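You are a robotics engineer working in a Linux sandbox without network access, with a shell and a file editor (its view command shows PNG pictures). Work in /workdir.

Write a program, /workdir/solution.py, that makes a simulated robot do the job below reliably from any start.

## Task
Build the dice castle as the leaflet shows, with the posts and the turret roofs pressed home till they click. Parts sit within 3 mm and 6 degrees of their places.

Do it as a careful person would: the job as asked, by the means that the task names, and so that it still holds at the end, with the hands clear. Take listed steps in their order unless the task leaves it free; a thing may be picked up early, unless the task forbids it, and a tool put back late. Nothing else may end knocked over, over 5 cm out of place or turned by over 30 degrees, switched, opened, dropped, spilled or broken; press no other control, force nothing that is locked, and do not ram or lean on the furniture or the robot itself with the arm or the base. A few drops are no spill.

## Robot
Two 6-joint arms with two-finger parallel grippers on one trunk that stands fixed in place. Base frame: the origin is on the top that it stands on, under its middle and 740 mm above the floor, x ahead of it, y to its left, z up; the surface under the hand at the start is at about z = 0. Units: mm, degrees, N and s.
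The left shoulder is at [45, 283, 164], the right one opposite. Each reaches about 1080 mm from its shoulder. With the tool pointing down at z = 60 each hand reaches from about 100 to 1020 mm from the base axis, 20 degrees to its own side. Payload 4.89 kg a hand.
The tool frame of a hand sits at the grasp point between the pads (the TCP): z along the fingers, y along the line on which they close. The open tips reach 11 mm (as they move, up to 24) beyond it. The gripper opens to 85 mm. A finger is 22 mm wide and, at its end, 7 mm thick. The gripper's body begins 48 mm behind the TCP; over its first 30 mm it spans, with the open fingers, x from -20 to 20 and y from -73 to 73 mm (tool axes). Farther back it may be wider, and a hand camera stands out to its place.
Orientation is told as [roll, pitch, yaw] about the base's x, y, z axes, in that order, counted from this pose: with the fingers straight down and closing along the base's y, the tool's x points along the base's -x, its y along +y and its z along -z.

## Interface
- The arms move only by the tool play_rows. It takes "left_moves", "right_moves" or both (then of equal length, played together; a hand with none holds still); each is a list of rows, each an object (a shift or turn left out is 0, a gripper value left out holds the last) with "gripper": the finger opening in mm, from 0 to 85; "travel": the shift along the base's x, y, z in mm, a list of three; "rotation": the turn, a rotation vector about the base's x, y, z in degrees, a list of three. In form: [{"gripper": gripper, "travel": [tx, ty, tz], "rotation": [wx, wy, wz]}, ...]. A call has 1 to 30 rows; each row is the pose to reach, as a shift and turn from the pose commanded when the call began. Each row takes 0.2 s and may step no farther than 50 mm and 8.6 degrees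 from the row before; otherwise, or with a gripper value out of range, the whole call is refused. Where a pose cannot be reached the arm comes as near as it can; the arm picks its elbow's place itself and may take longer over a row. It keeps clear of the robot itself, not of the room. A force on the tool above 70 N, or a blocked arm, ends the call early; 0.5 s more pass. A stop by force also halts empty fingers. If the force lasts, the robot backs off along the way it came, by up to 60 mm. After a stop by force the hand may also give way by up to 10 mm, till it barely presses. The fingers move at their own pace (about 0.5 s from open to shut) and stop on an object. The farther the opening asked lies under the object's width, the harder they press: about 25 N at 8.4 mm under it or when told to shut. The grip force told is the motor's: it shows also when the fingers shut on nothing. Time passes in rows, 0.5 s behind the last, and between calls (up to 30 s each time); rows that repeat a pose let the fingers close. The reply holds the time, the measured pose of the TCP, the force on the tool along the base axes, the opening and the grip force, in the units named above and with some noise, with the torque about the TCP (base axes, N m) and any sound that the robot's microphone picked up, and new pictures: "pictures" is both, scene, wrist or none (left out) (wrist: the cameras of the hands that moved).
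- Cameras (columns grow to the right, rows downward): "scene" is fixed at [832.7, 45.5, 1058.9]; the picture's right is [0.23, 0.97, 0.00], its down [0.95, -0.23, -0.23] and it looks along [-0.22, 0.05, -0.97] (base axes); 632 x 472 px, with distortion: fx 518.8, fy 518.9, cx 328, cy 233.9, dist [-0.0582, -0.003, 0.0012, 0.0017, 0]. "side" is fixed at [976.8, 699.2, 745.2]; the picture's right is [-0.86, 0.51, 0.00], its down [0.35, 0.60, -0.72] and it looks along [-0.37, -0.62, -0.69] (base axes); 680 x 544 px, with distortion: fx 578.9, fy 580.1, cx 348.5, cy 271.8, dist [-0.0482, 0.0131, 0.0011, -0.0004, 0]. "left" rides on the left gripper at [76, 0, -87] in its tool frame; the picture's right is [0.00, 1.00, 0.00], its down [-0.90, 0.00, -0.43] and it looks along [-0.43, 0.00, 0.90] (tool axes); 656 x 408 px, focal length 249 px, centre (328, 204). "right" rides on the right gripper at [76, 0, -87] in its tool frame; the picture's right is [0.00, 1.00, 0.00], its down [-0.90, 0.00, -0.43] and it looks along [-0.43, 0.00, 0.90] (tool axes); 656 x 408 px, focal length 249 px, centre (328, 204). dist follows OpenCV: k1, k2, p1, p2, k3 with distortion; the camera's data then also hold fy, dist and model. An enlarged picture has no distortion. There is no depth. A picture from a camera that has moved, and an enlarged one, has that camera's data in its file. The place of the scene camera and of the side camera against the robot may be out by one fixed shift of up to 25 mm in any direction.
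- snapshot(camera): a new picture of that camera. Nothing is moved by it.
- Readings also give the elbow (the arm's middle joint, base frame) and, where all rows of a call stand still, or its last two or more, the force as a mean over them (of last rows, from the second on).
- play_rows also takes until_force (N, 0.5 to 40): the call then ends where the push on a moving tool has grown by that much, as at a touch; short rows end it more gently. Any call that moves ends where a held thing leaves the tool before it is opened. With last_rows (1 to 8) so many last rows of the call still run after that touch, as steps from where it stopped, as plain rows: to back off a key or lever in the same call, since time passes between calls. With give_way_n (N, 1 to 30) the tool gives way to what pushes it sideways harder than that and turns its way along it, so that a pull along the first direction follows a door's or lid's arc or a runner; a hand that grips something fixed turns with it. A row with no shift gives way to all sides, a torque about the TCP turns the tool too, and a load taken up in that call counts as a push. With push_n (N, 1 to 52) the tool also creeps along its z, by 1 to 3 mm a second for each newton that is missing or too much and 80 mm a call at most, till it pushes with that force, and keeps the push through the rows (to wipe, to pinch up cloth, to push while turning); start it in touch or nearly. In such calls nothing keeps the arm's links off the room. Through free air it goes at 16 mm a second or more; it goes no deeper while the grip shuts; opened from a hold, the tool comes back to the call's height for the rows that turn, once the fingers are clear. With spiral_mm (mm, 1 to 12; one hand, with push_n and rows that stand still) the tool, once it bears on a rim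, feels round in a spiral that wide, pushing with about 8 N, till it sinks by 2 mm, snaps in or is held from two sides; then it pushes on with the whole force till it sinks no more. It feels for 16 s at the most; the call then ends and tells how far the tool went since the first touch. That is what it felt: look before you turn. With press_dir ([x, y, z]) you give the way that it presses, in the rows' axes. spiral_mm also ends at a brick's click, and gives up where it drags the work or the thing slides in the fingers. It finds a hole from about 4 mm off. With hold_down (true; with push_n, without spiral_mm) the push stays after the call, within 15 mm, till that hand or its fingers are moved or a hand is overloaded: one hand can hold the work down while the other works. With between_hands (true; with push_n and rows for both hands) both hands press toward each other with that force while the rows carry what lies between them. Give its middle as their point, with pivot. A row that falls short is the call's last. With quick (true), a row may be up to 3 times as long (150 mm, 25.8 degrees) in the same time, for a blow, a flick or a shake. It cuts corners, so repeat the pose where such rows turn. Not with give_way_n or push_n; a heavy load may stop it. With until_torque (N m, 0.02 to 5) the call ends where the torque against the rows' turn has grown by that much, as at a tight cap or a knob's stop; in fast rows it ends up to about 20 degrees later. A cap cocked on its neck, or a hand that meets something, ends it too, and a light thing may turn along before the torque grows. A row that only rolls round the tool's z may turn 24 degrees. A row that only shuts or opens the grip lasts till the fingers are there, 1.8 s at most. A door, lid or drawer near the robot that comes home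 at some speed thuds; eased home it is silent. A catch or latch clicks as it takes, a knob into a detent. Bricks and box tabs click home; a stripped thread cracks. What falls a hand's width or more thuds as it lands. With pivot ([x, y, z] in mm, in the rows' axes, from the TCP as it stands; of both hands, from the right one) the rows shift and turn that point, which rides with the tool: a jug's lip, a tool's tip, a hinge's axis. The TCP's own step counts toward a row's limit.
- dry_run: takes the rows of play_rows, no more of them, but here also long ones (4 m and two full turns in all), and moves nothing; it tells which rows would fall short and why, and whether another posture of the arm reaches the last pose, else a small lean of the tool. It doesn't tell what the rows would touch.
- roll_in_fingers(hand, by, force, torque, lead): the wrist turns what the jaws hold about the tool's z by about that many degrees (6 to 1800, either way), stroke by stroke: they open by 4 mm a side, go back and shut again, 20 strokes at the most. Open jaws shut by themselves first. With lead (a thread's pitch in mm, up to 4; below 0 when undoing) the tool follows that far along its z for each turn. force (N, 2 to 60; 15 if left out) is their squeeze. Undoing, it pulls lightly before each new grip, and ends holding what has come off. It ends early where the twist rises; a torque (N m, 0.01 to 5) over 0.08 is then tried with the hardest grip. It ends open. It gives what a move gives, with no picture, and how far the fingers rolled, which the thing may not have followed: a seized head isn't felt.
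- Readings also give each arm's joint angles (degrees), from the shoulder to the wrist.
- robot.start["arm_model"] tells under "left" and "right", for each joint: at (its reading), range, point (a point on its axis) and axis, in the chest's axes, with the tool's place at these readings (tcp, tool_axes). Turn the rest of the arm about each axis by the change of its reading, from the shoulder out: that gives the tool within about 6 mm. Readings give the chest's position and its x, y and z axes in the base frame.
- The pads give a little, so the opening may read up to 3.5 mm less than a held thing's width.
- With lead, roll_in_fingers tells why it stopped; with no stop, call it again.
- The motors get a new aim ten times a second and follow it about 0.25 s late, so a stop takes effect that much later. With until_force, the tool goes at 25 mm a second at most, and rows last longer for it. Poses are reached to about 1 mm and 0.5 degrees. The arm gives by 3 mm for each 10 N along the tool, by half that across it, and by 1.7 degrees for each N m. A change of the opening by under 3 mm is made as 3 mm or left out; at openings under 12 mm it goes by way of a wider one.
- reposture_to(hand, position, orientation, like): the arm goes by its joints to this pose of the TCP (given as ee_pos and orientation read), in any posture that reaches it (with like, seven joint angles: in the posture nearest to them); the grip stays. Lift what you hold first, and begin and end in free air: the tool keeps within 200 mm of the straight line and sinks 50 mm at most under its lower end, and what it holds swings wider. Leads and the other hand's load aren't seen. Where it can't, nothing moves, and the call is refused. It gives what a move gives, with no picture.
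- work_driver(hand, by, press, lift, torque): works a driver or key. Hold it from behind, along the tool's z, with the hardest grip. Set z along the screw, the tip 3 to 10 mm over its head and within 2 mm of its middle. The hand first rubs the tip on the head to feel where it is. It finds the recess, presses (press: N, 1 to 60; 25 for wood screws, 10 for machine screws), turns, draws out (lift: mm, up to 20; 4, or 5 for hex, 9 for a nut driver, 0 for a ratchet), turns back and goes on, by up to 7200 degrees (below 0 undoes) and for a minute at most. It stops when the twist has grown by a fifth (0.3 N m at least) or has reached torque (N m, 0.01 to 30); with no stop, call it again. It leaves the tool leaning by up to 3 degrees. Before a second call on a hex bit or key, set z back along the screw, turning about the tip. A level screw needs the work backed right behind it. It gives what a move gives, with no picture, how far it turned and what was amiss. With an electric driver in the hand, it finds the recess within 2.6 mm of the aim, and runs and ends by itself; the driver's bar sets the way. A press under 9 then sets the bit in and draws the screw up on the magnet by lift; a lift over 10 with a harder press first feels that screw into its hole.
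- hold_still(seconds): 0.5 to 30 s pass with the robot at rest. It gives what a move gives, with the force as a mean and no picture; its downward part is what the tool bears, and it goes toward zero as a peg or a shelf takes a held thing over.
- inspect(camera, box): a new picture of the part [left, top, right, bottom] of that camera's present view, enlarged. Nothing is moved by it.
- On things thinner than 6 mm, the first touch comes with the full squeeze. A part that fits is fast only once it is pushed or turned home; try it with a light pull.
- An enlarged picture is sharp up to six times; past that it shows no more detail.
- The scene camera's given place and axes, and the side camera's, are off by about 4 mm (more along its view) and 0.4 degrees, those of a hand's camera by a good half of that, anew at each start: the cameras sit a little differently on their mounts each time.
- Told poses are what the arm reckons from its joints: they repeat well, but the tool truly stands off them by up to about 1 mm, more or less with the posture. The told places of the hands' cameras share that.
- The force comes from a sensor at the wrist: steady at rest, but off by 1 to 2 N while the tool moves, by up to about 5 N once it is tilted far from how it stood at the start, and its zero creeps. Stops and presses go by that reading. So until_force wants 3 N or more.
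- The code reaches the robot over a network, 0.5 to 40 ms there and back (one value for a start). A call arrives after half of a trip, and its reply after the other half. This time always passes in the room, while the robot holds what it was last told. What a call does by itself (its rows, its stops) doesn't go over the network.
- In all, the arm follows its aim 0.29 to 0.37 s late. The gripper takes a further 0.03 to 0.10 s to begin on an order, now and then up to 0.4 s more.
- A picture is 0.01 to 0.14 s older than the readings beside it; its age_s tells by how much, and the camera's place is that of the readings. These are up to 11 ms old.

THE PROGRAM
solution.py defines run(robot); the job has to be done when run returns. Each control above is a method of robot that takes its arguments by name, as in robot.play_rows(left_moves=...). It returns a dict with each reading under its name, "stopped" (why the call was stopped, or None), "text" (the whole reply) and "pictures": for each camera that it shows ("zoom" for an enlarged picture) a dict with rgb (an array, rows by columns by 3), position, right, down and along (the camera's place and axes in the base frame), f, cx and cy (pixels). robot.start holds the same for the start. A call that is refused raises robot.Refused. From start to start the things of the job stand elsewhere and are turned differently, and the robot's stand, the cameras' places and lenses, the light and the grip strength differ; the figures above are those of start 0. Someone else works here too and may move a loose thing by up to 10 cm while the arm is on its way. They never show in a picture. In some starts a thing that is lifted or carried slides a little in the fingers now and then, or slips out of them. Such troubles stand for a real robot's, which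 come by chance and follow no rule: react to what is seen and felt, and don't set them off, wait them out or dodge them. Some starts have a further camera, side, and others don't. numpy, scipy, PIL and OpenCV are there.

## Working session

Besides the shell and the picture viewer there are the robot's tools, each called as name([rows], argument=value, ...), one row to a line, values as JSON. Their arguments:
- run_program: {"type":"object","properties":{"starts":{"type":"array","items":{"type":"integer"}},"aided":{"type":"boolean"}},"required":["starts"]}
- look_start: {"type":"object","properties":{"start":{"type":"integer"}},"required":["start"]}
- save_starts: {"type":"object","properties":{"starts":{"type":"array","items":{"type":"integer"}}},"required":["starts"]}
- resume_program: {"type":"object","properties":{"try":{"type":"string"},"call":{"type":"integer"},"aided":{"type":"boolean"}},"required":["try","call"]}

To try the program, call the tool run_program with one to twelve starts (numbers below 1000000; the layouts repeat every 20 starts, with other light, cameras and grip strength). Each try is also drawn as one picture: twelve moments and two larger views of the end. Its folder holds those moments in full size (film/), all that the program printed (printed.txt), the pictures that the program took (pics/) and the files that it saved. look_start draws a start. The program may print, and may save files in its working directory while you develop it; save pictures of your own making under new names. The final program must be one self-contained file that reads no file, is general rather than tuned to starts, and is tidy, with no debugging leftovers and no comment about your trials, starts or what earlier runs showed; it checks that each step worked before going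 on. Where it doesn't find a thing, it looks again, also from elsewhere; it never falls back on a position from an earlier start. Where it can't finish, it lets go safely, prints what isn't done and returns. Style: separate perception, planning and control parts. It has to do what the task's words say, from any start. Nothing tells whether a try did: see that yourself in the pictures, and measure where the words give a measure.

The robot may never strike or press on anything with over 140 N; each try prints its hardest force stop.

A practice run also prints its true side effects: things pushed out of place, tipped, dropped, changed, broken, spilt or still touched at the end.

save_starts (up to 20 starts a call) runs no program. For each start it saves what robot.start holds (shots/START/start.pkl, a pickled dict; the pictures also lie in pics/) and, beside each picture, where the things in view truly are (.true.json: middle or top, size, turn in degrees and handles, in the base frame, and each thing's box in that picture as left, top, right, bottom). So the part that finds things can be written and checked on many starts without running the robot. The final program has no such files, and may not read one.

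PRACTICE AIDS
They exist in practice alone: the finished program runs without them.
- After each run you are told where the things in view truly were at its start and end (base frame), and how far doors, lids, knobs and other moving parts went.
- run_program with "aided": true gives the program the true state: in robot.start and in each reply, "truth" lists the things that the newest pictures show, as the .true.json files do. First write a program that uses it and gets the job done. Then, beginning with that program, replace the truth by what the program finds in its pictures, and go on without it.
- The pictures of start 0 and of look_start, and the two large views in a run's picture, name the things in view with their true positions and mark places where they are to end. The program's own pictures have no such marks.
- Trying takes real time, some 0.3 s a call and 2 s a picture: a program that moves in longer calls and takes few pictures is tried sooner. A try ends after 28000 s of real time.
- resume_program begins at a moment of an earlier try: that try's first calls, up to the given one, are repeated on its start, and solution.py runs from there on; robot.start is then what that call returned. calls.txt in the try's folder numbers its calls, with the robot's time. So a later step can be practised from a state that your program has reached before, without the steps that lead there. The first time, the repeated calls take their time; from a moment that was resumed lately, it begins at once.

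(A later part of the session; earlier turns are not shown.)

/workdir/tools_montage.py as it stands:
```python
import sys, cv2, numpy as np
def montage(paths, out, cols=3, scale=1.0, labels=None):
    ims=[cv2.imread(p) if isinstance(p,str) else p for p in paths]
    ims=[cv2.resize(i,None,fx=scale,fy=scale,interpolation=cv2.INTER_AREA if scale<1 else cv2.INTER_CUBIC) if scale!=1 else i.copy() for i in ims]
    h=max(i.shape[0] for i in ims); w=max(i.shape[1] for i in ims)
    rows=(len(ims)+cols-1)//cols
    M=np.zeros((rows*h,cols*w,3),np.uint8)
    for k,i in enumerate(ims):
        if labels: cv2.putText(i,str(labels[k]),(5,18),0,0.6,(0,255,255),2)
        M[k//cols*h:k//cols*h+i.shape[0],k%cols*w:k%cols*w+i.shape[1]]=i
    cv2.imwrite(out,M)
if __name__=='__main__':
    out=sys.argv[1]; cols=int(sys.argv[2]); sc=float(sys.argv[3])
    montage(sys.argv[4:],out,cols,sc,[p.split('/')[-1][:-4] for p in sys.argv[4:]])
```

View /workdir/m1.png

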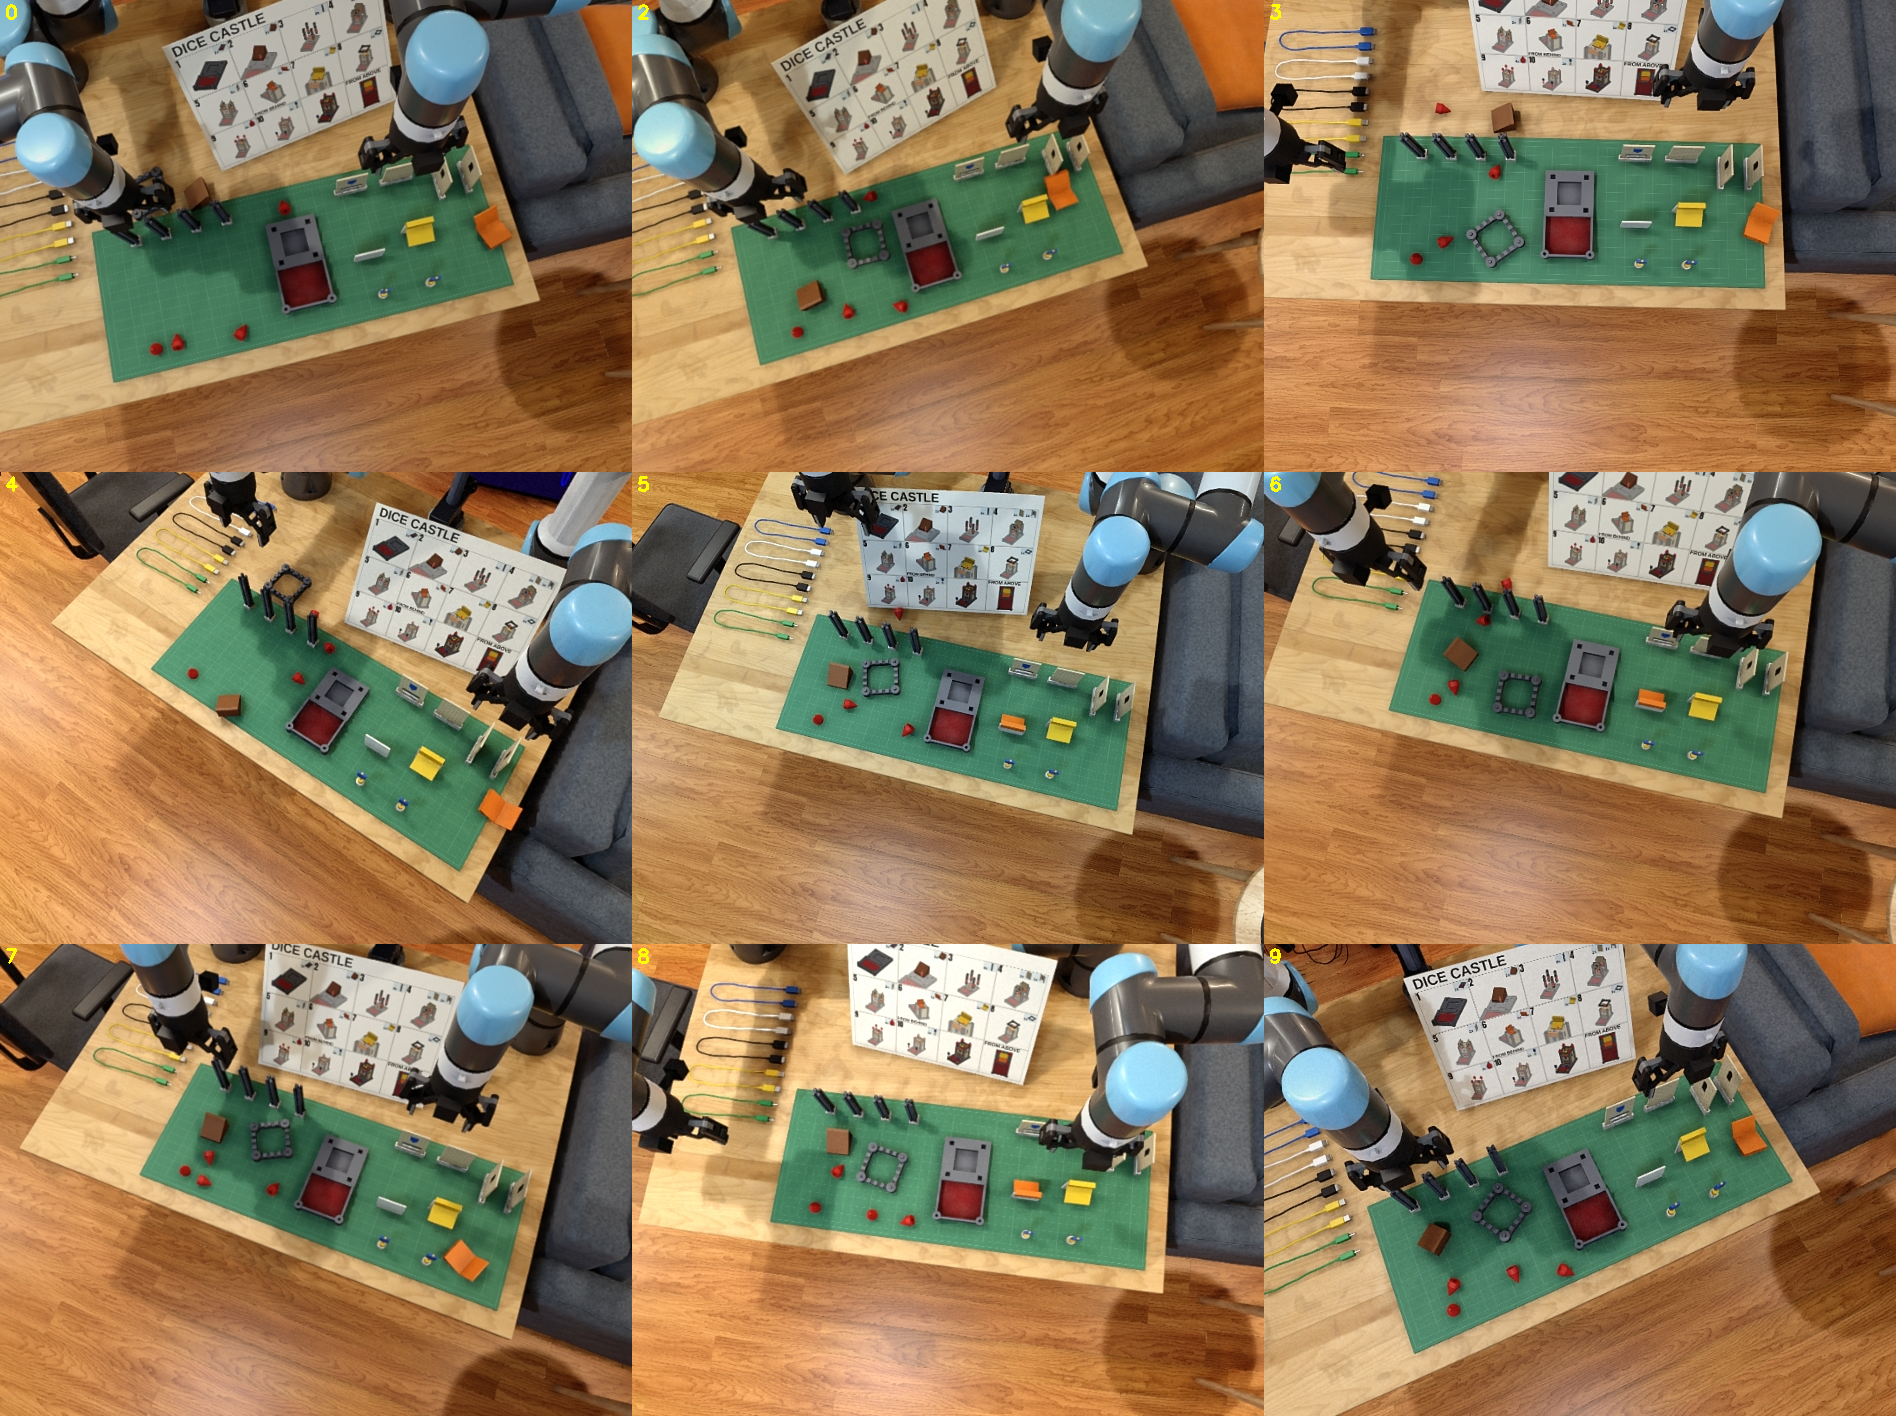

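View /workdir/m2.png

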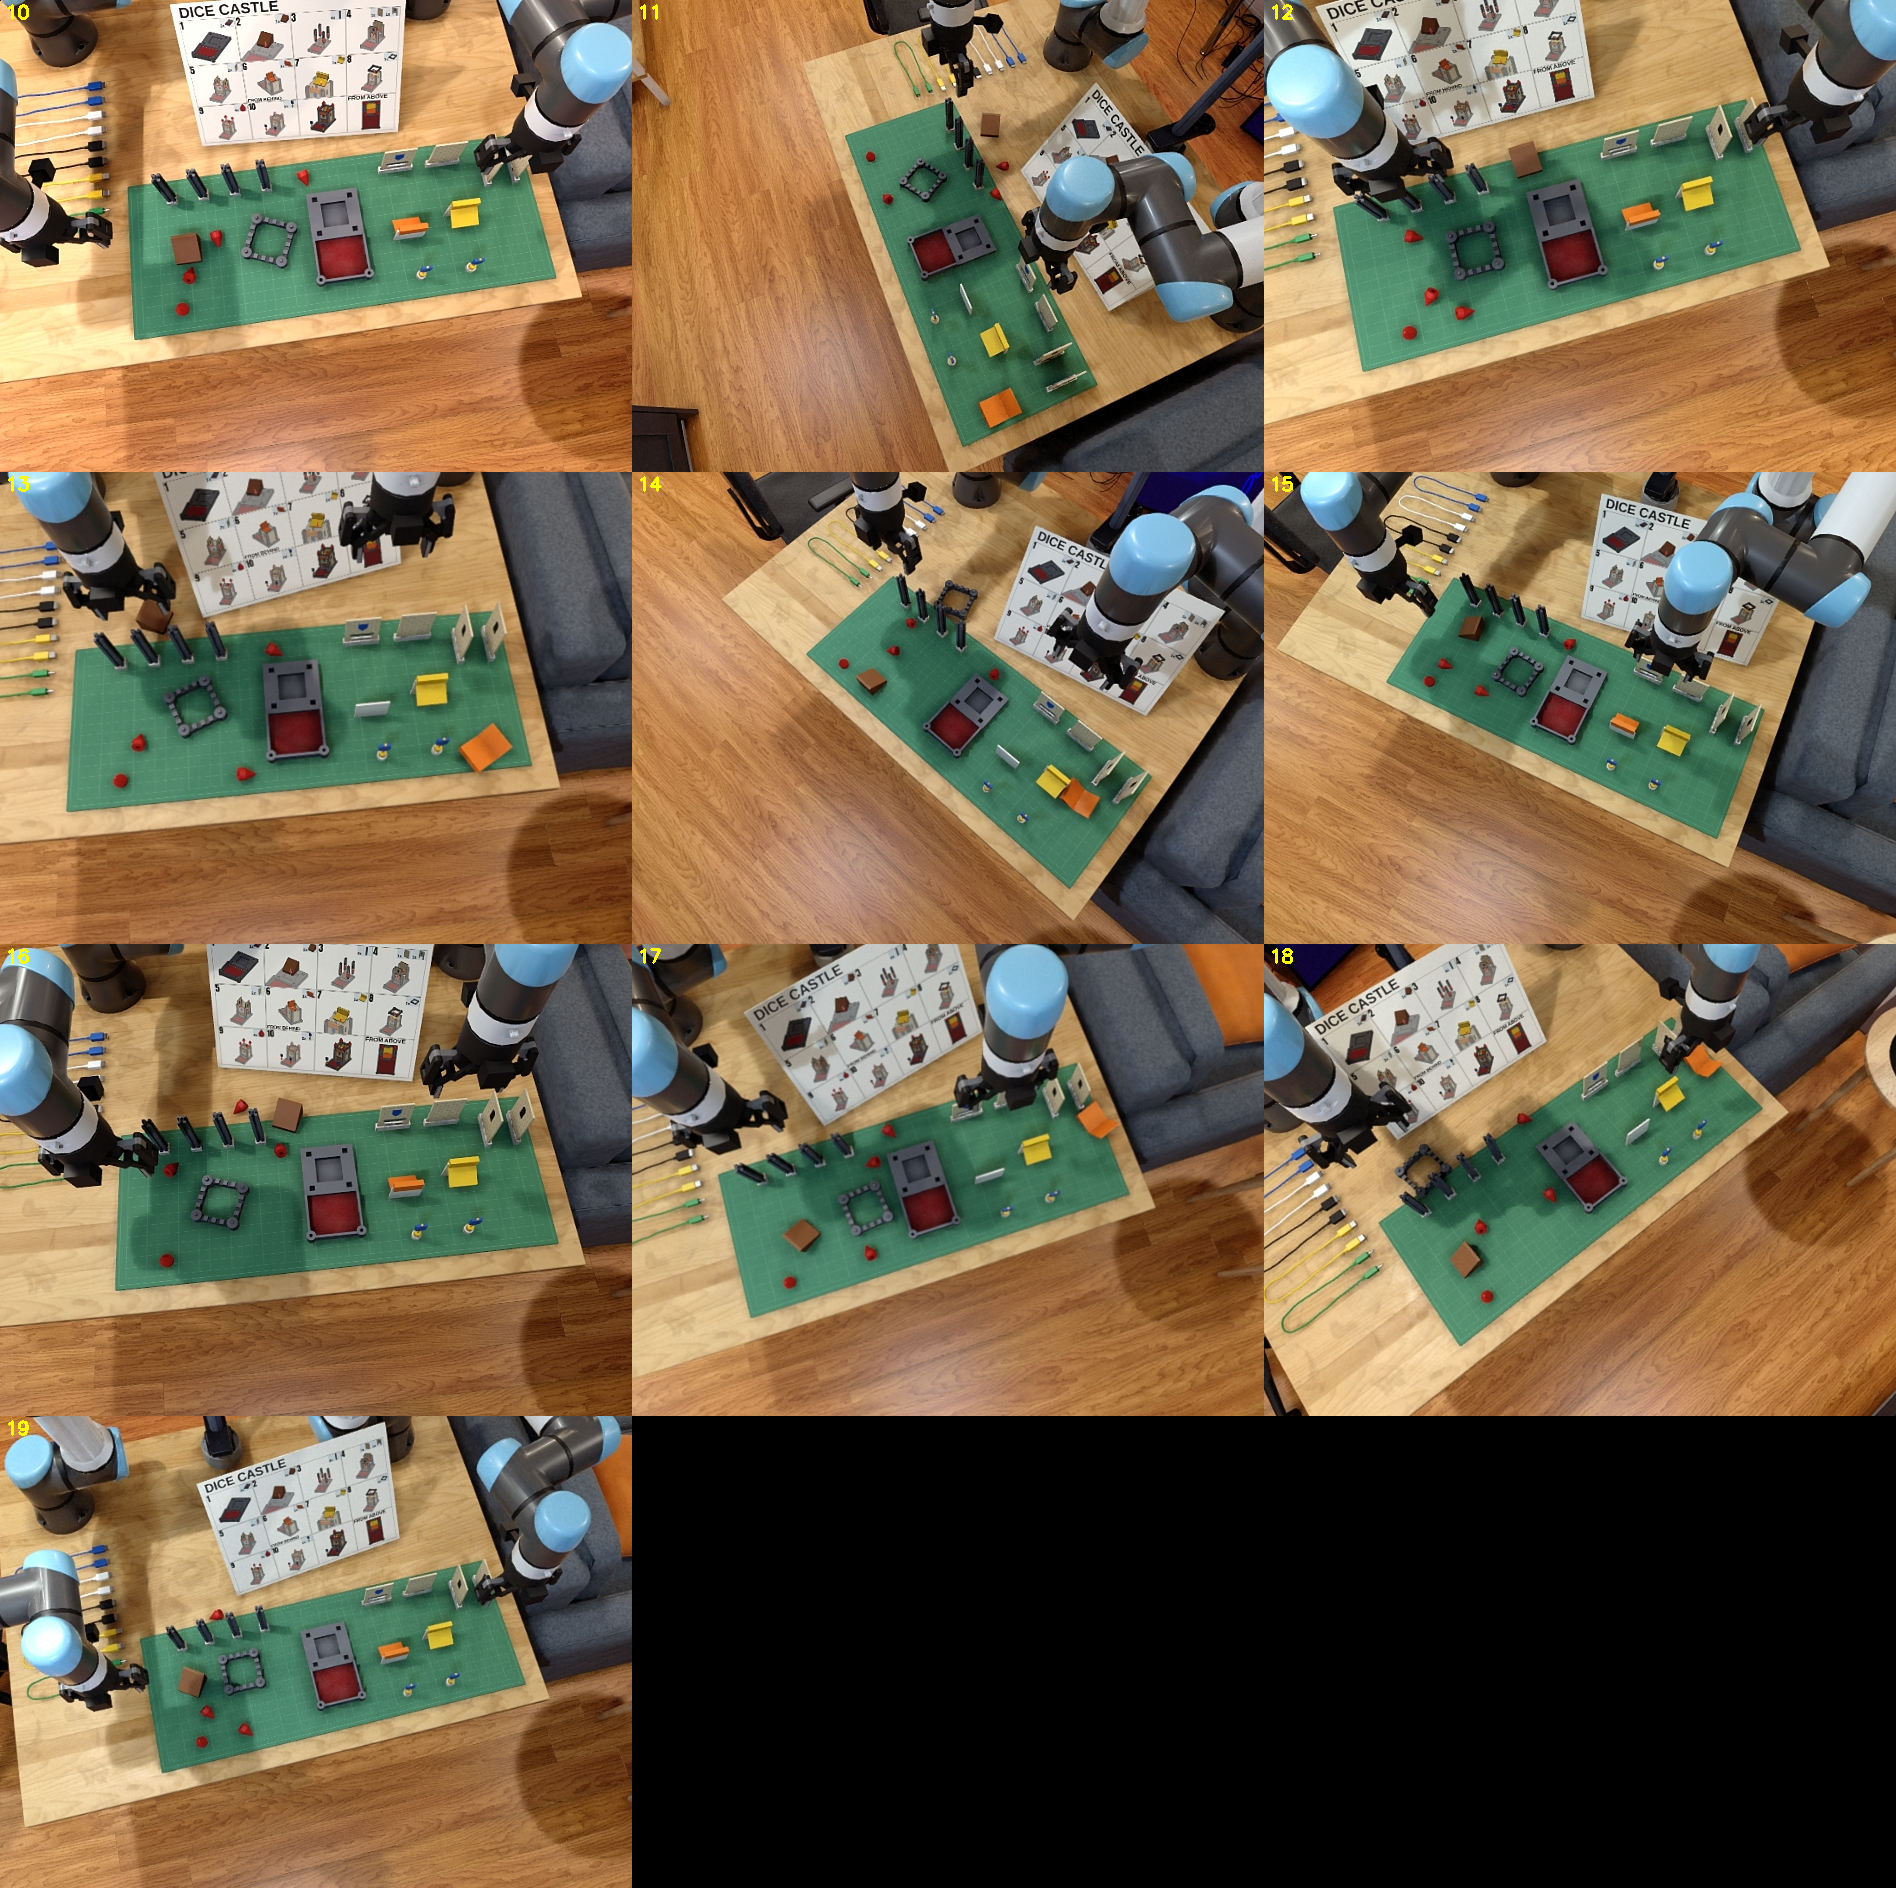

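```bash
cd /workdir; python3 - <<'E'
import json,glob,os,pickle
ss=[0]+list(range(2,20))
for s in ss:
    T={}
    for f in glob.glob(f'shots/{s}/pics/*.true.json'):
        for t in json.load(open(f))['things']:
            T[(t['name'],tuple(t['centre']))]=t
    st=pickle.load(open(f'shots/{s}/start.pkl','rb'))
    p=[t for t in T.values() if t['name']=='gate wall'][0]['centre']
    ox,oy=p[0]-501,p[1]-175
    line=f"{s} off({ox:.0f},{oy:.0f},{p[2]-56:.0f}) L{[int(v) for v in st['left_ee_pos']]} R{[int(v) for v in st['right_ee_pos']]} {list(st['pictures'])[-1]} "
    for k in sorted(T):
        t=T[k]
        if t['name'] in('dice ramp','battlement ring','orange baffle','turret roof') or 'base' in t['name']:
            c=t['centre']; line+=f"| {t['name'].split()[-1]} {c[0]-ox:.0f},{c[1]-oy:.0f},{c[2]:.0f} y{t['yaw']:.0f} t{t['tilt']}"
    print(line)
E
cat > solution.py <<'E'
import numpy as np, cv2
def run(robot):
    r=robot.inspect(camera='scene',box=[170,0,410,150])
    print(r['text']); print({k:(v if k!='rgb' else v.shape) for k,v in r['pictures']['zoom'].items()})
    for i,(x,y) in enumerate([(170,10),(280,0),(190,70),(290,55)]):
        robot.inspect(camera='scene',box=[x,y,x+120,y+90])
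    r=robot.inspect(camera='scene',box=[290,175,400,300])
    r=robot.inspect(camera='scene',box=[380,190,500,290])
E
```

```text
0 off(0,0,0) L[577, 229, 351] R[522, -203, 244] side | ring 401,-250,16 y13 t3| ramp 434,-144,23 y9 t8| baffle 652,442,24 y105 t73| roof 500,29,14 y161 t115| roof 735,-108,14 y115 t115
2 off(0,0,0) L[563, 282, 329] R[527, -189, 263] side | ring 587,-93,19 y-93 t0| ramp 662,-237,26 y-80 t0| baffle 599,362,27 y-86 t46| roof 715,-168,14 y-146 t115| roof 740,-58,14 y-95 t115
3 off(50,100,0) L[541, 345, 304] R[653, -281, 271] side | ring 683,-118,19 y-143 t0| ramp 417,-116,20 y10 t0| baffle 640,444,24 y70 t73| roof 394,-252,8 y109 t115| roof 534,-124,14 y-172 t115
4 off(0,0,0) L[596, 343, 336] R[505, -243, 310] side | ring 394,-247,13 y-4 t0| ramp 746,-161,26 y-53 t0| baffle 620,465,20 y-1 t59| roof 443,-134,11 y114 t99| roof 492,-57,14 y-142 t115
5 off(0,0,0) L[513, 225, 271] R[418, -224, 353] side | ring 591,-165,19 y17 t0| ramp 615,-265,26 y90 t0| baffle 634,175,46 y90 t1| roof 410,-171,8 y-36 t115| roof 708,-66,14 y-6 t115
6 off(0,0,0) L[585, 222, 312] R[589, -296, 314] side | ring 681,-110,19 y-177 t0| ramp 622,-251,26 y157 t0| baffle 634,175,46 y90 t1| roof 437,-195,8 y11 t115| roof 533,-231,14 y-108 t115
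7 off(0,50,0) L[556, 245, 299] R[588, -181, 296] side | ring 592,-131,19 y-152 t0| ramp 615,-265,26 y90 t0| baffle 701,359,24 y-25 t73| roof 683,-246,14 y2 t115| roof 738,-230,14 y69 t115
8 off(0,150,0) L[609, 372, 322] R[653, -282, 271] side | ring 622,-149,19 y-102 t0| ramp 578,-256,26 y90 t0| baffle 634,175,46 y90 t1| roof 638,-245,14 y-179 t115| roof 730,-155,23 y90 t0
9 off(0,100,0) L[578, 325, 279] R[549, -113, 267] side | ring 588,-128,19 y121 t0| ramp 583,-274,26 y-50 t0| baffle 651,412,24 y86 t73| roof 690,-273,14 y-77 t115| roof 716,-151,14 y-24 t115
10 off(0,100,0) L[619, 413, 262] R[653, -282, 262] side | ring 618,-102,19 y-113 t0| ramp 615,-265,26 y90 t0| baffle 634,175,46 y90 t1| roof 496,-15,14 y42 t115| roof 662,-264,14 y-166 t115
11 off(0,0,0) L[518, 213, 252] R[528, -189, 327] side | ring 626,-164,19 y-149 t0| ramp 397,-250,20 y152 t0| baffle 674,414,24 y92 t73| roof 419,-126,8 y21 t115| roof 468,-49,14 y139 t115
12 off(0,100,0) L[636, 464, 313] R[557, -64, 282] side | ring 615,-135,19 y90 t0| ramp 472,-2,26 y92 t0| baffle 634,175,46 y90 t1| roof 559,-240,14 y42 t115| roof 679,-236,14 y-22 t115
13 off(0,0,0) L[525, 196, 337] R[529, -185, 254] side | ring 603,-147,19 y112 t0| ramp 408,-223,20 y158 t0| baffle 739,369,24 y29 t73| roof 506,8,14 y87 t115| roof 659,-251,14 y-157 t115
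14 off(0,0,0) L[526, 194, 344] R[554, -225, 304] side | ring 403,-199,16 y-72 t3| ramp 716,-195,26 y-92 t0| baffle 612,354,27 y6 t47| roof 498,16,14 y177 t115| roof 535,-244,14 y-74 t115
15 off(0,0,0) L[570, 203, 256] R[653, -282, 257] side | ring 620,-105,19 y-98 t0| ramp 569,-262,26 y11 t0| baffle 634,175,46 y90 t1| roof 678,-270,14 y73 t115| roof 700,-156,14 y68 t115
16 off(0,0,0) L[595, 234, 317] R[653, -282, 271] side | ring 627,-180,19 y71 t0| ramp 460,-37,26 y66 t0| baffle 634,175,46 y90 t1| roof 423,-136,8 y15 t115| roof 525,-58,14 y167 t115
17 off(0,0,0) L[591, 197, 335] R[529, -184, 336] side | ring 631,-91,19 y6 t0| ramp 645,-232,26 y-146 t0| baffle 601,441,24 y-70 t73| roof 486,4,14 y58 t115| roof 541,-53,14 y-118 t115
18 off(0,0,0) L[650, 275, 247] R[503, -247, 344] side | ring 420,-243,16 y-80 t4| ramp 645,-277,26 y3 t0| baffle 601,418,26 y-85 t59| roof 462,6,14 y80 t115| roof 643,-57,14 y24 t115
19 off(0,100,0) L[659, 460, 315] R[653, -281, 271] side | ring 594,-167,19 y0 t0| ramp 595,-281,26 y57 t0| baffle 634,175,46 y90 t1| roof 444,-202,8 y52 t116| roof 671,-258,14 y62 t115
```

run_program(starts=[10], aided=true)

```text
start 10: the program ran to its end; ended at 0 s after 7 calls; force stops 0; side effects: none; picture: runs/002_start10/film.png
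truly, at the start (base frame, mm): dice ramp middle [615.0, -165.0, 26.0], turned 90.0 degrees; battlement ring middle [618.0, -2.0, 19.0], turned -113.0 degrees; gate wall middle [501.0, 275.0, 56.0], turned 90.0 degrees; plain wall middle [501.0, 375.0, 56.0], turned 90.0 degrees; window wall middle [530.0, 459.0, 62.0], turned -180.0 degrees; window wall middle [530.0, 519.0, 62.0], turned -180.0 degrees; orange baffle middle [634.0, 275.0, 46.0], turned 90.0 degrees; yellow baffle middle [631.0, 385.0, 58.0], turned 90.0 degrees; banner middle [730.0, 285.0, 44.0], turned 90.0 degrees; banner middle [730.0, 385.0, 44.0], turned 90.0 degrees; corner post middle [500.0, 5.0, 71.0], turned 90.0 degrees; corner post middle [500.0, -60.0, 71.0], turned 90.0 degrees; corner post middle [500.0, -125.0, 71.0], turned 90.0 degrees; corner post middle [500.0, -190.0, 71.0], turned 90.0 degrees; turret roof middle [662.0, -164.0, 14.0], turned -166.0 degrees; turret roof middle [496.0, 85.0, 14.0], turned 42.0 degrees
truly, at the end (base frame, mm): dice ramp middle [615.0, -165.0, 26.0], turned 90.0 degrees; battlement ring middle [618.0, -2.0, 19.0], turned -113.0 degrees; gate wall middle [501.0, 275.0, 56.0], turned 90.0 degrees; plain wall middle [501.0, 375.0, 56.0], turned 90.0 degrees; window wall middle [530.0, 459.0, 62.0], turned -180.0 degrees; window wall middle [530.0, 519.0, 62.0], turned -180.0 degrees; orange baffle middle [634.0, 275.0, 46.0], turned 90.0 degrees; yellow baffle middle [631.0, 385.0, 58.0], turned 90.0 degrees; banner middle [730.0, 285.0, 44.0], turned 90.0 degrees; banner middle [730.0, 385.0, 44.0], turned 90.0 degrees; corner post middle [500.0, 5.0, 71.0], turned 90.0 degrees; corner post middle [500.0, -60.0, 71.0], turned 90.0 degrees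; corner post middle [500.0, -125.0, 71.0], turned 90.0 degrees; corner post middle [500.0, -190.0, 71.0], turned 90.0 degrees; turret roof middle [662.0, -164.0, 14.0], turned -166.0 degrees; turret roof middle [496.0, 85.0, 14.0], turned 42.0 degrees
2.59 times; it has an f, cx and cy of its own
{'position': array([ 931.3,   57.5, 1025.3]), 'right': array([0.147 , 0.9891, 0.    ]), 'down': array([ 0.9485, -0.141 , -0.2835]), 'along': array([-0.2804,  0.0417, -0.959 ]), 'f': 1368.0, 'cx': 417.4, 'cy': 653.8, 'age_s': 0.14, 'rgb': (472, 632, 3)}
```

```bash
cd /workdir; ls -R runs/002_start10; cat runs/002_start10/calls.txt; python3 tools_montage.py m1.png 2 1 runs/002_start10/pics/00[1-7]_zoom.png
```

```text
runs/002_start10:
calls.txt
film
film.png
pics
printed.txt
solution.py

runs/002_start10/film:
00_0s.png
01_0s.png
02_0s.png
03_0s.png
04_0s.png
05_0s.png
06_0s.png
07_0s.png
08_0s.png
09_0s.png
10_0s.png
11_0s.png

runs/002_start10/pics:
000_left.json
000_left.png
000_right.json
000_right.png
000_scene.json
000_scene.png
000_side.json
000_side.png
001_zoom.json
001_zoom.png
002_zoom.json
002_zoom.png
003_zoom.json
003_zoom.png
004_zoom.json
004_zoom.png
005_zoom.json
005_zoom.png
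006_zoom.json
006_zoom.png
007_zoom.json
007_zoom.png
1 0.0 s inspect
2 0.1 s inspect
3 0.1 s inspect
4 0.1 s inspect
5 0.1 s inspect
6 0.1 s inspect
7 0.1 s inspect
```

View /workdir/m1.png

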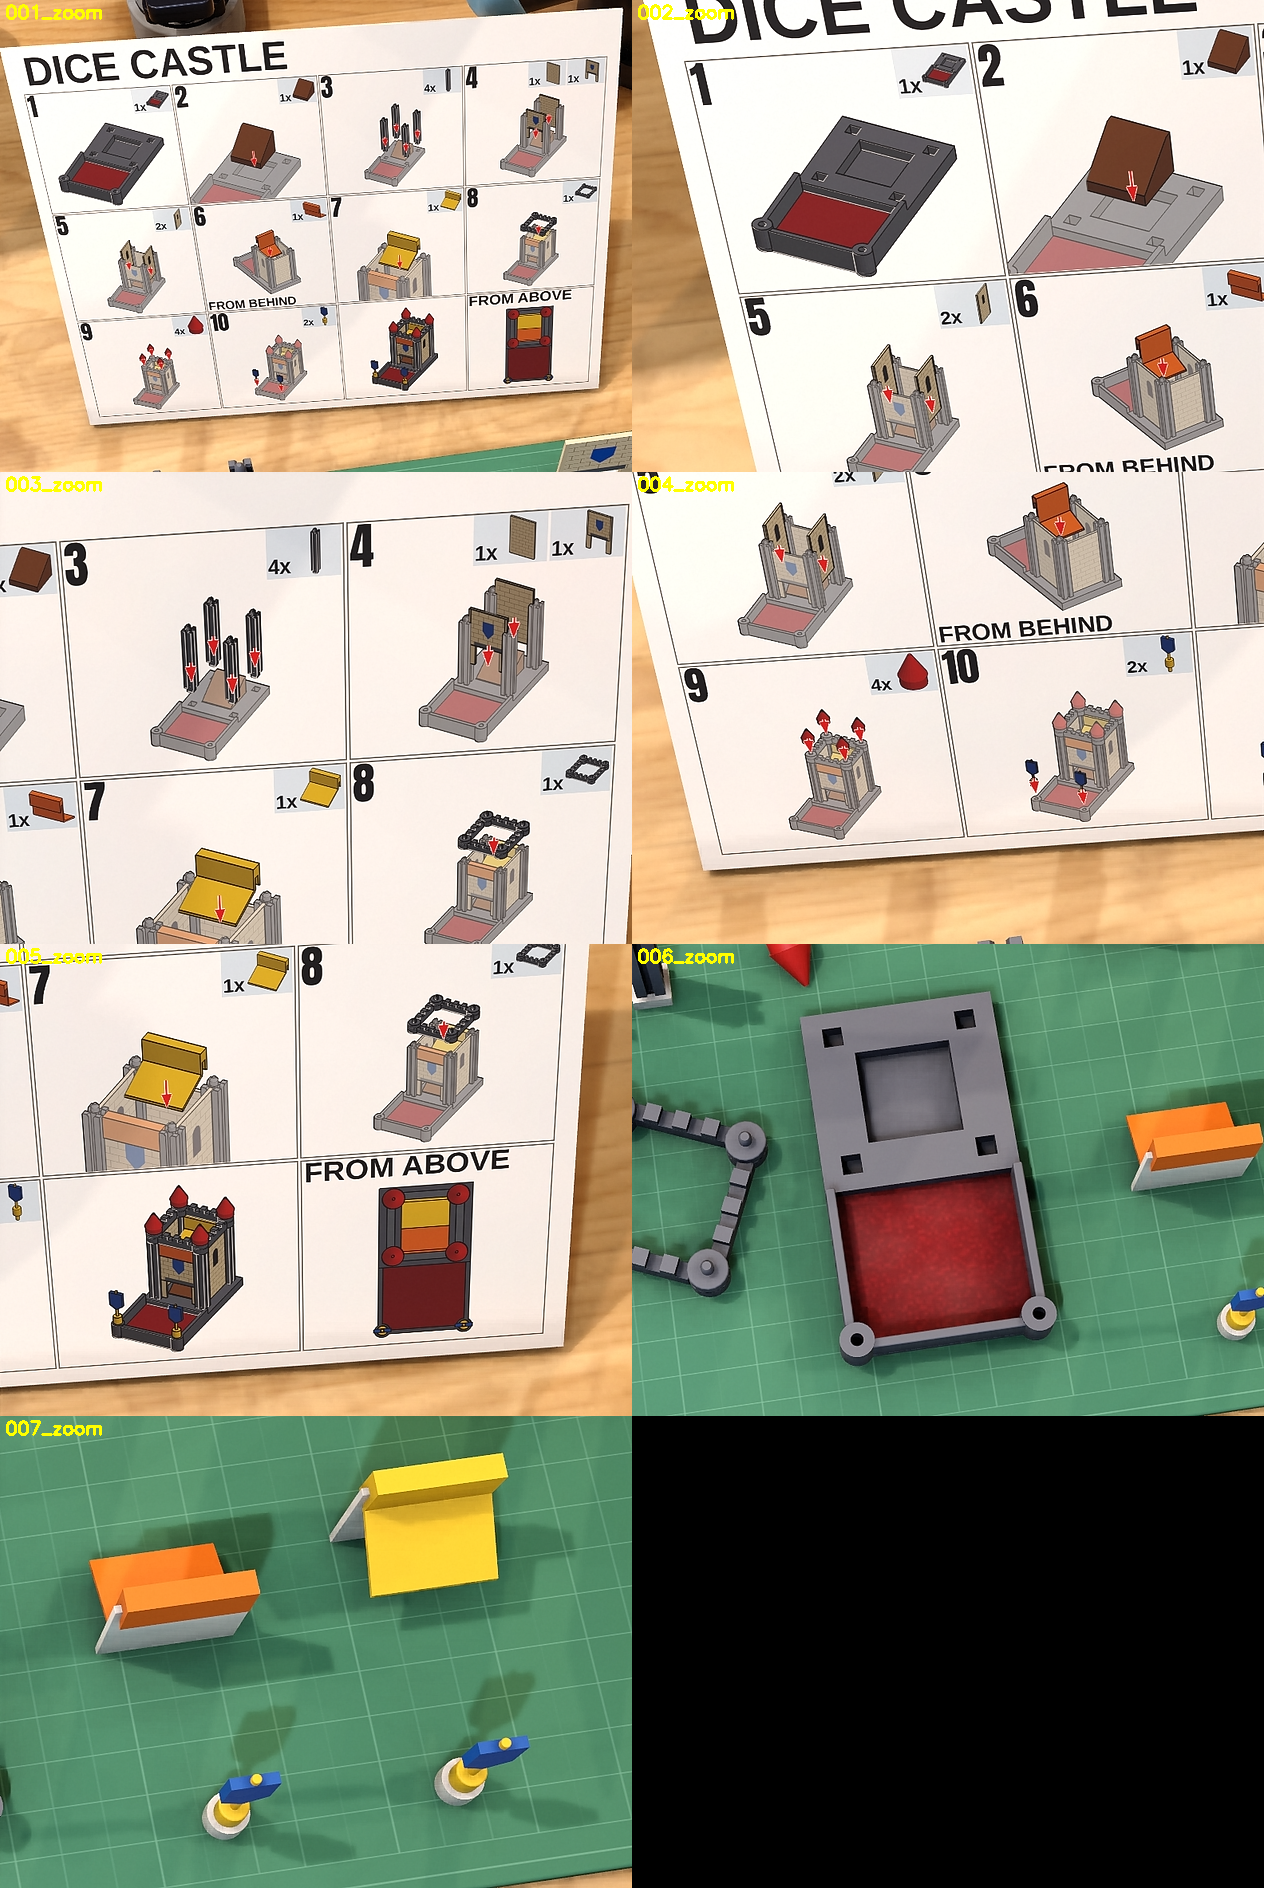

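```bash
mkdir -p /workdir/dev; cd /workdir; cat > dev/lib0.py <<'E'
import numpy as np, cv2, json, os, pickle, time
from scipy.spatial.transform import Rotation as Rot
R0=np.diag([-1.,1.,-1.])
def rpy(r,p,y): return Rot.from_euler('xyz',[r,p,y],degrees=True).as_matrix()@R0
def rv(v): return Rot.from_rotvec(np.asarray(v,float),degrees=True).as_matrix()
class Bot:
    def __init__(s,robot):
        s.r=robot; s.st=robot.start
    def pose(s,h):
        return np.array(s.st[h+'_ee_pos'],float), rpy(*s.st[h+'_orientation'])
    def call(s,name,**k):
        r=getattr(s.r,name)(**k)
        if 'left_ee_pos' in r: s.st=r
        if r.get('stopped'): print('  STOPPED',r['stopped'])
        return r
    def go(s,h,p=None,R=None,g=None,step=40,hold=1,**k):
        p0,Ra=s.pose(h)
        p=p0 if p is None else np.array(p,float); R=Ra if R is None else R
        w=Rot.from_matrix(R@Ra.T).as_rotvec(degrees=True); d=p-p0
        n=int(max(1,np.ceil(np.linalg.norm(d)/step),np.ceil(np.linalg.norm(w)/8)))
        if n+hold>30:
            s.go(h,p0+d/2,rv(w/2)@Ra,g,step,0,**k); return s.go(h,p,R,g,step,hold,**k)
        rows=[dict(travel=(d*min(1,i/n)).tolist(),rotation=(w*min(1,i/n)).tolist()) for i in range(1,n+1+hold)]
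        if g is not None:
            for r in rows: r['gripper']=g
        return s.call('play_rows',**{h+'_moves':rows},**k)
    def show(s,h,tag=''):
        t=s.st; print(tag,'t',t['t'],t[h+'_ee_pos'],t[h+'_orientation'],'F',t[h+'_wrist_force'],'w',t[h+'_width'],t[h+'_gripper_force'],'J',t[h+'_joint angles'])
    def cam(s,h):
        p,R=s.pose(h)
        a=np.radians(25.5)
        return dict(position=p+R@[76,0,-87],right=R@[0,1,0],down=R@[-np.cos(a),0,-np.sin(a)],along=R@[-np.sin(a),0,np.cos(a)],f=249.3,cx=328,cy=204)
    def zoom(s,h,P,z=6,cam=None):
        c=cam or s.cam(h)
        W,H=(656,408) if cam is None else cam['rgb'].shape[1::-1]
        d=np.array(P,float)-c['position']; u=c['cx']+c['f']*(d@c['right'])/(d@c['along']); v=c['cy']+c['f']*(d@c['down'])/(d@c['along'])
        w,hh=W/z,H/z
        l=int(np.clip(u-w/2,0,W-w)); t=int(np.clip(v-hh/2,0,H-hh))
        return s.r.inspect(camera=h,box=[l,t,int(l+w),int(t+hh)])['pictures']['zoom']
    def aim(s,h,P,dist,R):
        """TCP position that has the camera look at P from dist"""
        a=np.radians(25.5)
        return np.array(P,float)-dist*(R@[-np.sin(a),0,np.cos(a)])-R@[76,0,-87]
E
cat > dev/e1.py <<'E'
def run(robot):
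    print(os.getcwd(), os.path.exists('/workdir/dev/lib0.py'), os.cpu_count())
    b=Bot(robot)
    side=robot.start['pictures']['side']
    for P in ([500,-30,70],[500,320,60],[530,490,60],[634,330,50],[618,-2,20],[700,-164,14],[620,130,10],[730,330,40]):
        b.zoom('side',P,6,side)
    h='right'
    b.go(h,[653,-282,300],rpy(0,0,0)); b.show(h)
    b.go(h,[560,-60,200],rpy(0,0,0)); b.show(h)
    b.go(h,[560,-60,200],rpy(0,0,0)); b.show(h)
    r=robot.snapshot(camera=h); print(r['text'], {k:v for k,v in r['pictures'][h].items() if k!='rgb'}, b.cam(h))
    z=b.zoom(h,[500,-60,130]); print({k:(v if k!='rgb' else v.shape) for k,v in z.items()})
    b.zoom(h,[500,5,80],3)
    r=robot.inspect(camera=h,box=[300,100,340,140]); print(r['text'],{k:(v if k!='rgb' else v.shape) for k,v in r['pictures']['zoom'].items()})
    b.go(h,[690,-2,100],rpy(0,0,0)); b.show(h)
    b.zoom(h,[618,-2,20],3)
    b.go(h,[710,-164,100],rpy(0,0,0)); b.show(h)
    b.zoom(h,[662,-164,14],6)
    b.zoom(h,[615,-165,26],3)
    robot.snapshot(camera=h)
E
cat dev/lib0.py dev/e1.py > solution.py
```

```text
(no output)
```

run_program(starts=[10])

```text
start 10: the program ran to its end; ended at 8 s after 21 calls; force stops 0; side effects: none; picture: runs/003_start10/film.png
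truly, at the start (base frame, mm): dice ramp middle [615.0, -165.0, 26.0], turned 90.0 degrees; battlement ring middle [618.0, -2.0, 19.0], turned -113.0 degrees; gate wall middle [501.0, 275.0, 56.0], turned 90.0 degrees; plain wall middle [501.0, 375.0, 56.0], turned 90.0 degrees; window wall middle [530.0, 459.0, 62.0], turned -180.0 degrees; window wall middle [530.0, 519.0, 62.0], turned -180.0 degrees; orange baffle middle [634.0, 275.0, 46.0], turned 90.0 degrees; yellow baffle middle [631.0, 385.0, 58.0], turned 90.0 degrees; banner middle [730.0, 285.0, 44.0], turned 90.0 degrees; banner middle [730.0, 385.0, 44.0], turned 90.0 degrees; corner post middle [500.0, 5.0, 71.0], turned 90.0 degrees; corner post middle [500.0, -60.0, 71.0], turned 90.0 degrees; corner post middle [500.0, -125.0, 71.0], turned 90.0 degrees; corner post middle [500.0, -190.0, 71.0], turned 90.0 degrees; turret roof middle [662.0, -164.0, 14.0], turned -166.0 degrees; turret roof middle [496.0, 85.0, 14.0], turned 42.0 degrees
truly, at the end (base frame, mm): dice ramp middle [615.0, -165.0, 26.0], turned 90.0 degrees; battlement ring middle [618.0, -2.0, 19.0], turned -113.0 degrees; gate wall middle [501.0, 275.0, 56.0], turned 90.0 degrees; plain wall middle [501.0, 375.0, 56.0], turned 90.0 degrees; window wall middle [530.0, 459.0, 62.0], turned -180.0 degrees; window wall middle [530.0, 519.0, 62.0], turned -180.0 degrees; orange baffle middle [634.0, 275.0, 46.0], turned 90.0 degrees; yellow baffle middle [631.0, 385.0, 58.0], turned 90.0 degrees; banner middle [730.0, 285.0, 44.0], turned 90.0 degrees; banner middle [730.0, 385.0, 44.0], turned 90.0 degrees; corner post middle [500.0, 5.0, 71.0], turned 90.0 degrees; corner post middle [500.0, -60.0, 71.0], turned 90.0 degrees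; corner post middle [500.0, -125.0, 71.0], turned 90.0 degrees; corner post middle [500.0, -190.0, 71.0], turned 90.0 degrees; turret roof middle [662.0, -164.0, 14.0], turned -166.0 degrees; turret roof middle [496.0, 85.0, 14.0], turned 42.0 degrees
/workdir/runs/003_start10 True 2
 t 1.2 [652.5, -282.7, 300.3] [0.1, 0.0, -0.2] F [-0.2, 0.1, 0.1] w 85.3 0.1 J [0.3, 14.0, 0.0, 81.0, 95.0, 89.9, 0.5]
 t 3.4 [560.2, -59.1, 199.3] [-0.2, 0.0, 0.3] F [0.8, -0.6, 0.1] w 85.3 0.1 J [23.3, 18.1, 0.0, 90.8, 108.7, 90.2, 23.0]
 t 4.4 [560.4, -60.2, 200.4] [-0.1, 0.1, -0.2] F [0.2, -0.4, 0.0] w 85.3 0.0 J [23.2, 17.9, 0.0, 90.8, 108.6, 90.1, 23.4]
taken {'position': array([484.8, -61.1, 287.2]), 'right': array([ 0.0051,  1.    , -0.0014]), 'down': array([ 0.903 , -0.004 ,  0.4296]), 'along': array([ 0.4296, -0.0035, -0.903 ]), 'f': 249.3, 'cx': 328.0, 'cy': 204.0, 'age_s': 0.111} {'position': array([484.55295122, -59.78339829, 287.53237994]), 'right': array([ 0.0034876 ,  0.9999924 , -0.00174533]), 'down': array([ 0.90333241, -0.00240185,  0.42893448]), 'along': array([ 0.42892702, -0.00307256, -0.90333392]), 'f': 249.3, 'cx': 328, 'cy': 204}
{'position': array([484.8, -61.1, 287.2]), 'right': array([ 0.0051,  1.    , -0.0014]), 'down': array([ 0.903 , -0.004 ,  0.4296]), 'along': array([ 0.4296, -0.0035, -0.903 ]), 'f': 1495.9, 'cx': 331.0, 'cy': 744.0, 'age_s': 0.121, 'rgb': (408, 656, 3)}
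10.20 times; it has an f, cx and cy of its own {'position': array([484.8, -61.1, 287.2]), 'right': array([ 0.0051,  1.    , -0.0014]), 'down': array([ 0.903 , -0.004 ,  0.4296]), 'along': array([ 0.4296, -0.0035, -0.903 ]), 'f': 2543.1, 'cx': 409.6, 'cy': 1060.8, 'age_s': 0.117, 'rgb': (408, 656, 3)}
 t 6.3 [689.6, -2.0, 99.6] [0.1, -0.1, 0.3] F [-0.3, -0.5, 0.2] w 85.3 0.0 J [23.3, 40.9, 0.0, 70.6, 111.7, 90.0, 23.1]
 t 8.2 [710.4, -164.2, 100.7] [-0.1, -0.2, -0.2] F [-0.6, 0.2, 0.0] w 85.3 0.0 J [10.5, 33.6, 0.0, 83.1, 116.8, 90.2, 10.7]
```

```bash
cd /workdir; ls runs/003_start10/pics/*.png | tr '\n' ' '; python3 tools_montage.py m1.png 3 0.95 runs/003_start10/pics/00[1-8]_zoom.png;  python3 tools_montage.py m2.png 2 1 $(ls runs/003_start10/pics/*.png | tail -n +13)
```

```text
runs/003_start10/pics/000_left.png runs/003_start10/pics/000_right.png runs/003_start10/pics/000_scene.png runs/003_start10/pics/000_side.png runs/003_start10/pics/001_zoom.png runs/003_start10/pics/002_zoom.png runs/003_start10/pics/003_zoom.png runs/003_start10/pics/004_zoom.png runs/003_start10/pics/005_zoom.png runs/003_start10/pics/006_zoom.png runs/003_start10/pics/007_zoom.png runs/003_start10/pics/008_zoom.png runs/003_start10/pics/012_right.png runs/003_start10/pics/013_zoom.png runs/003_start10/pics/014_zoom.png runs/003_start10/pics/015_zoom.png runs/003_start10/pics/018_zoom.png runs/003_start10/pics/020_zoom.png runs/003_start10/pics/021_zoom.png runs/003_start10/pics/022_right.png 
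```

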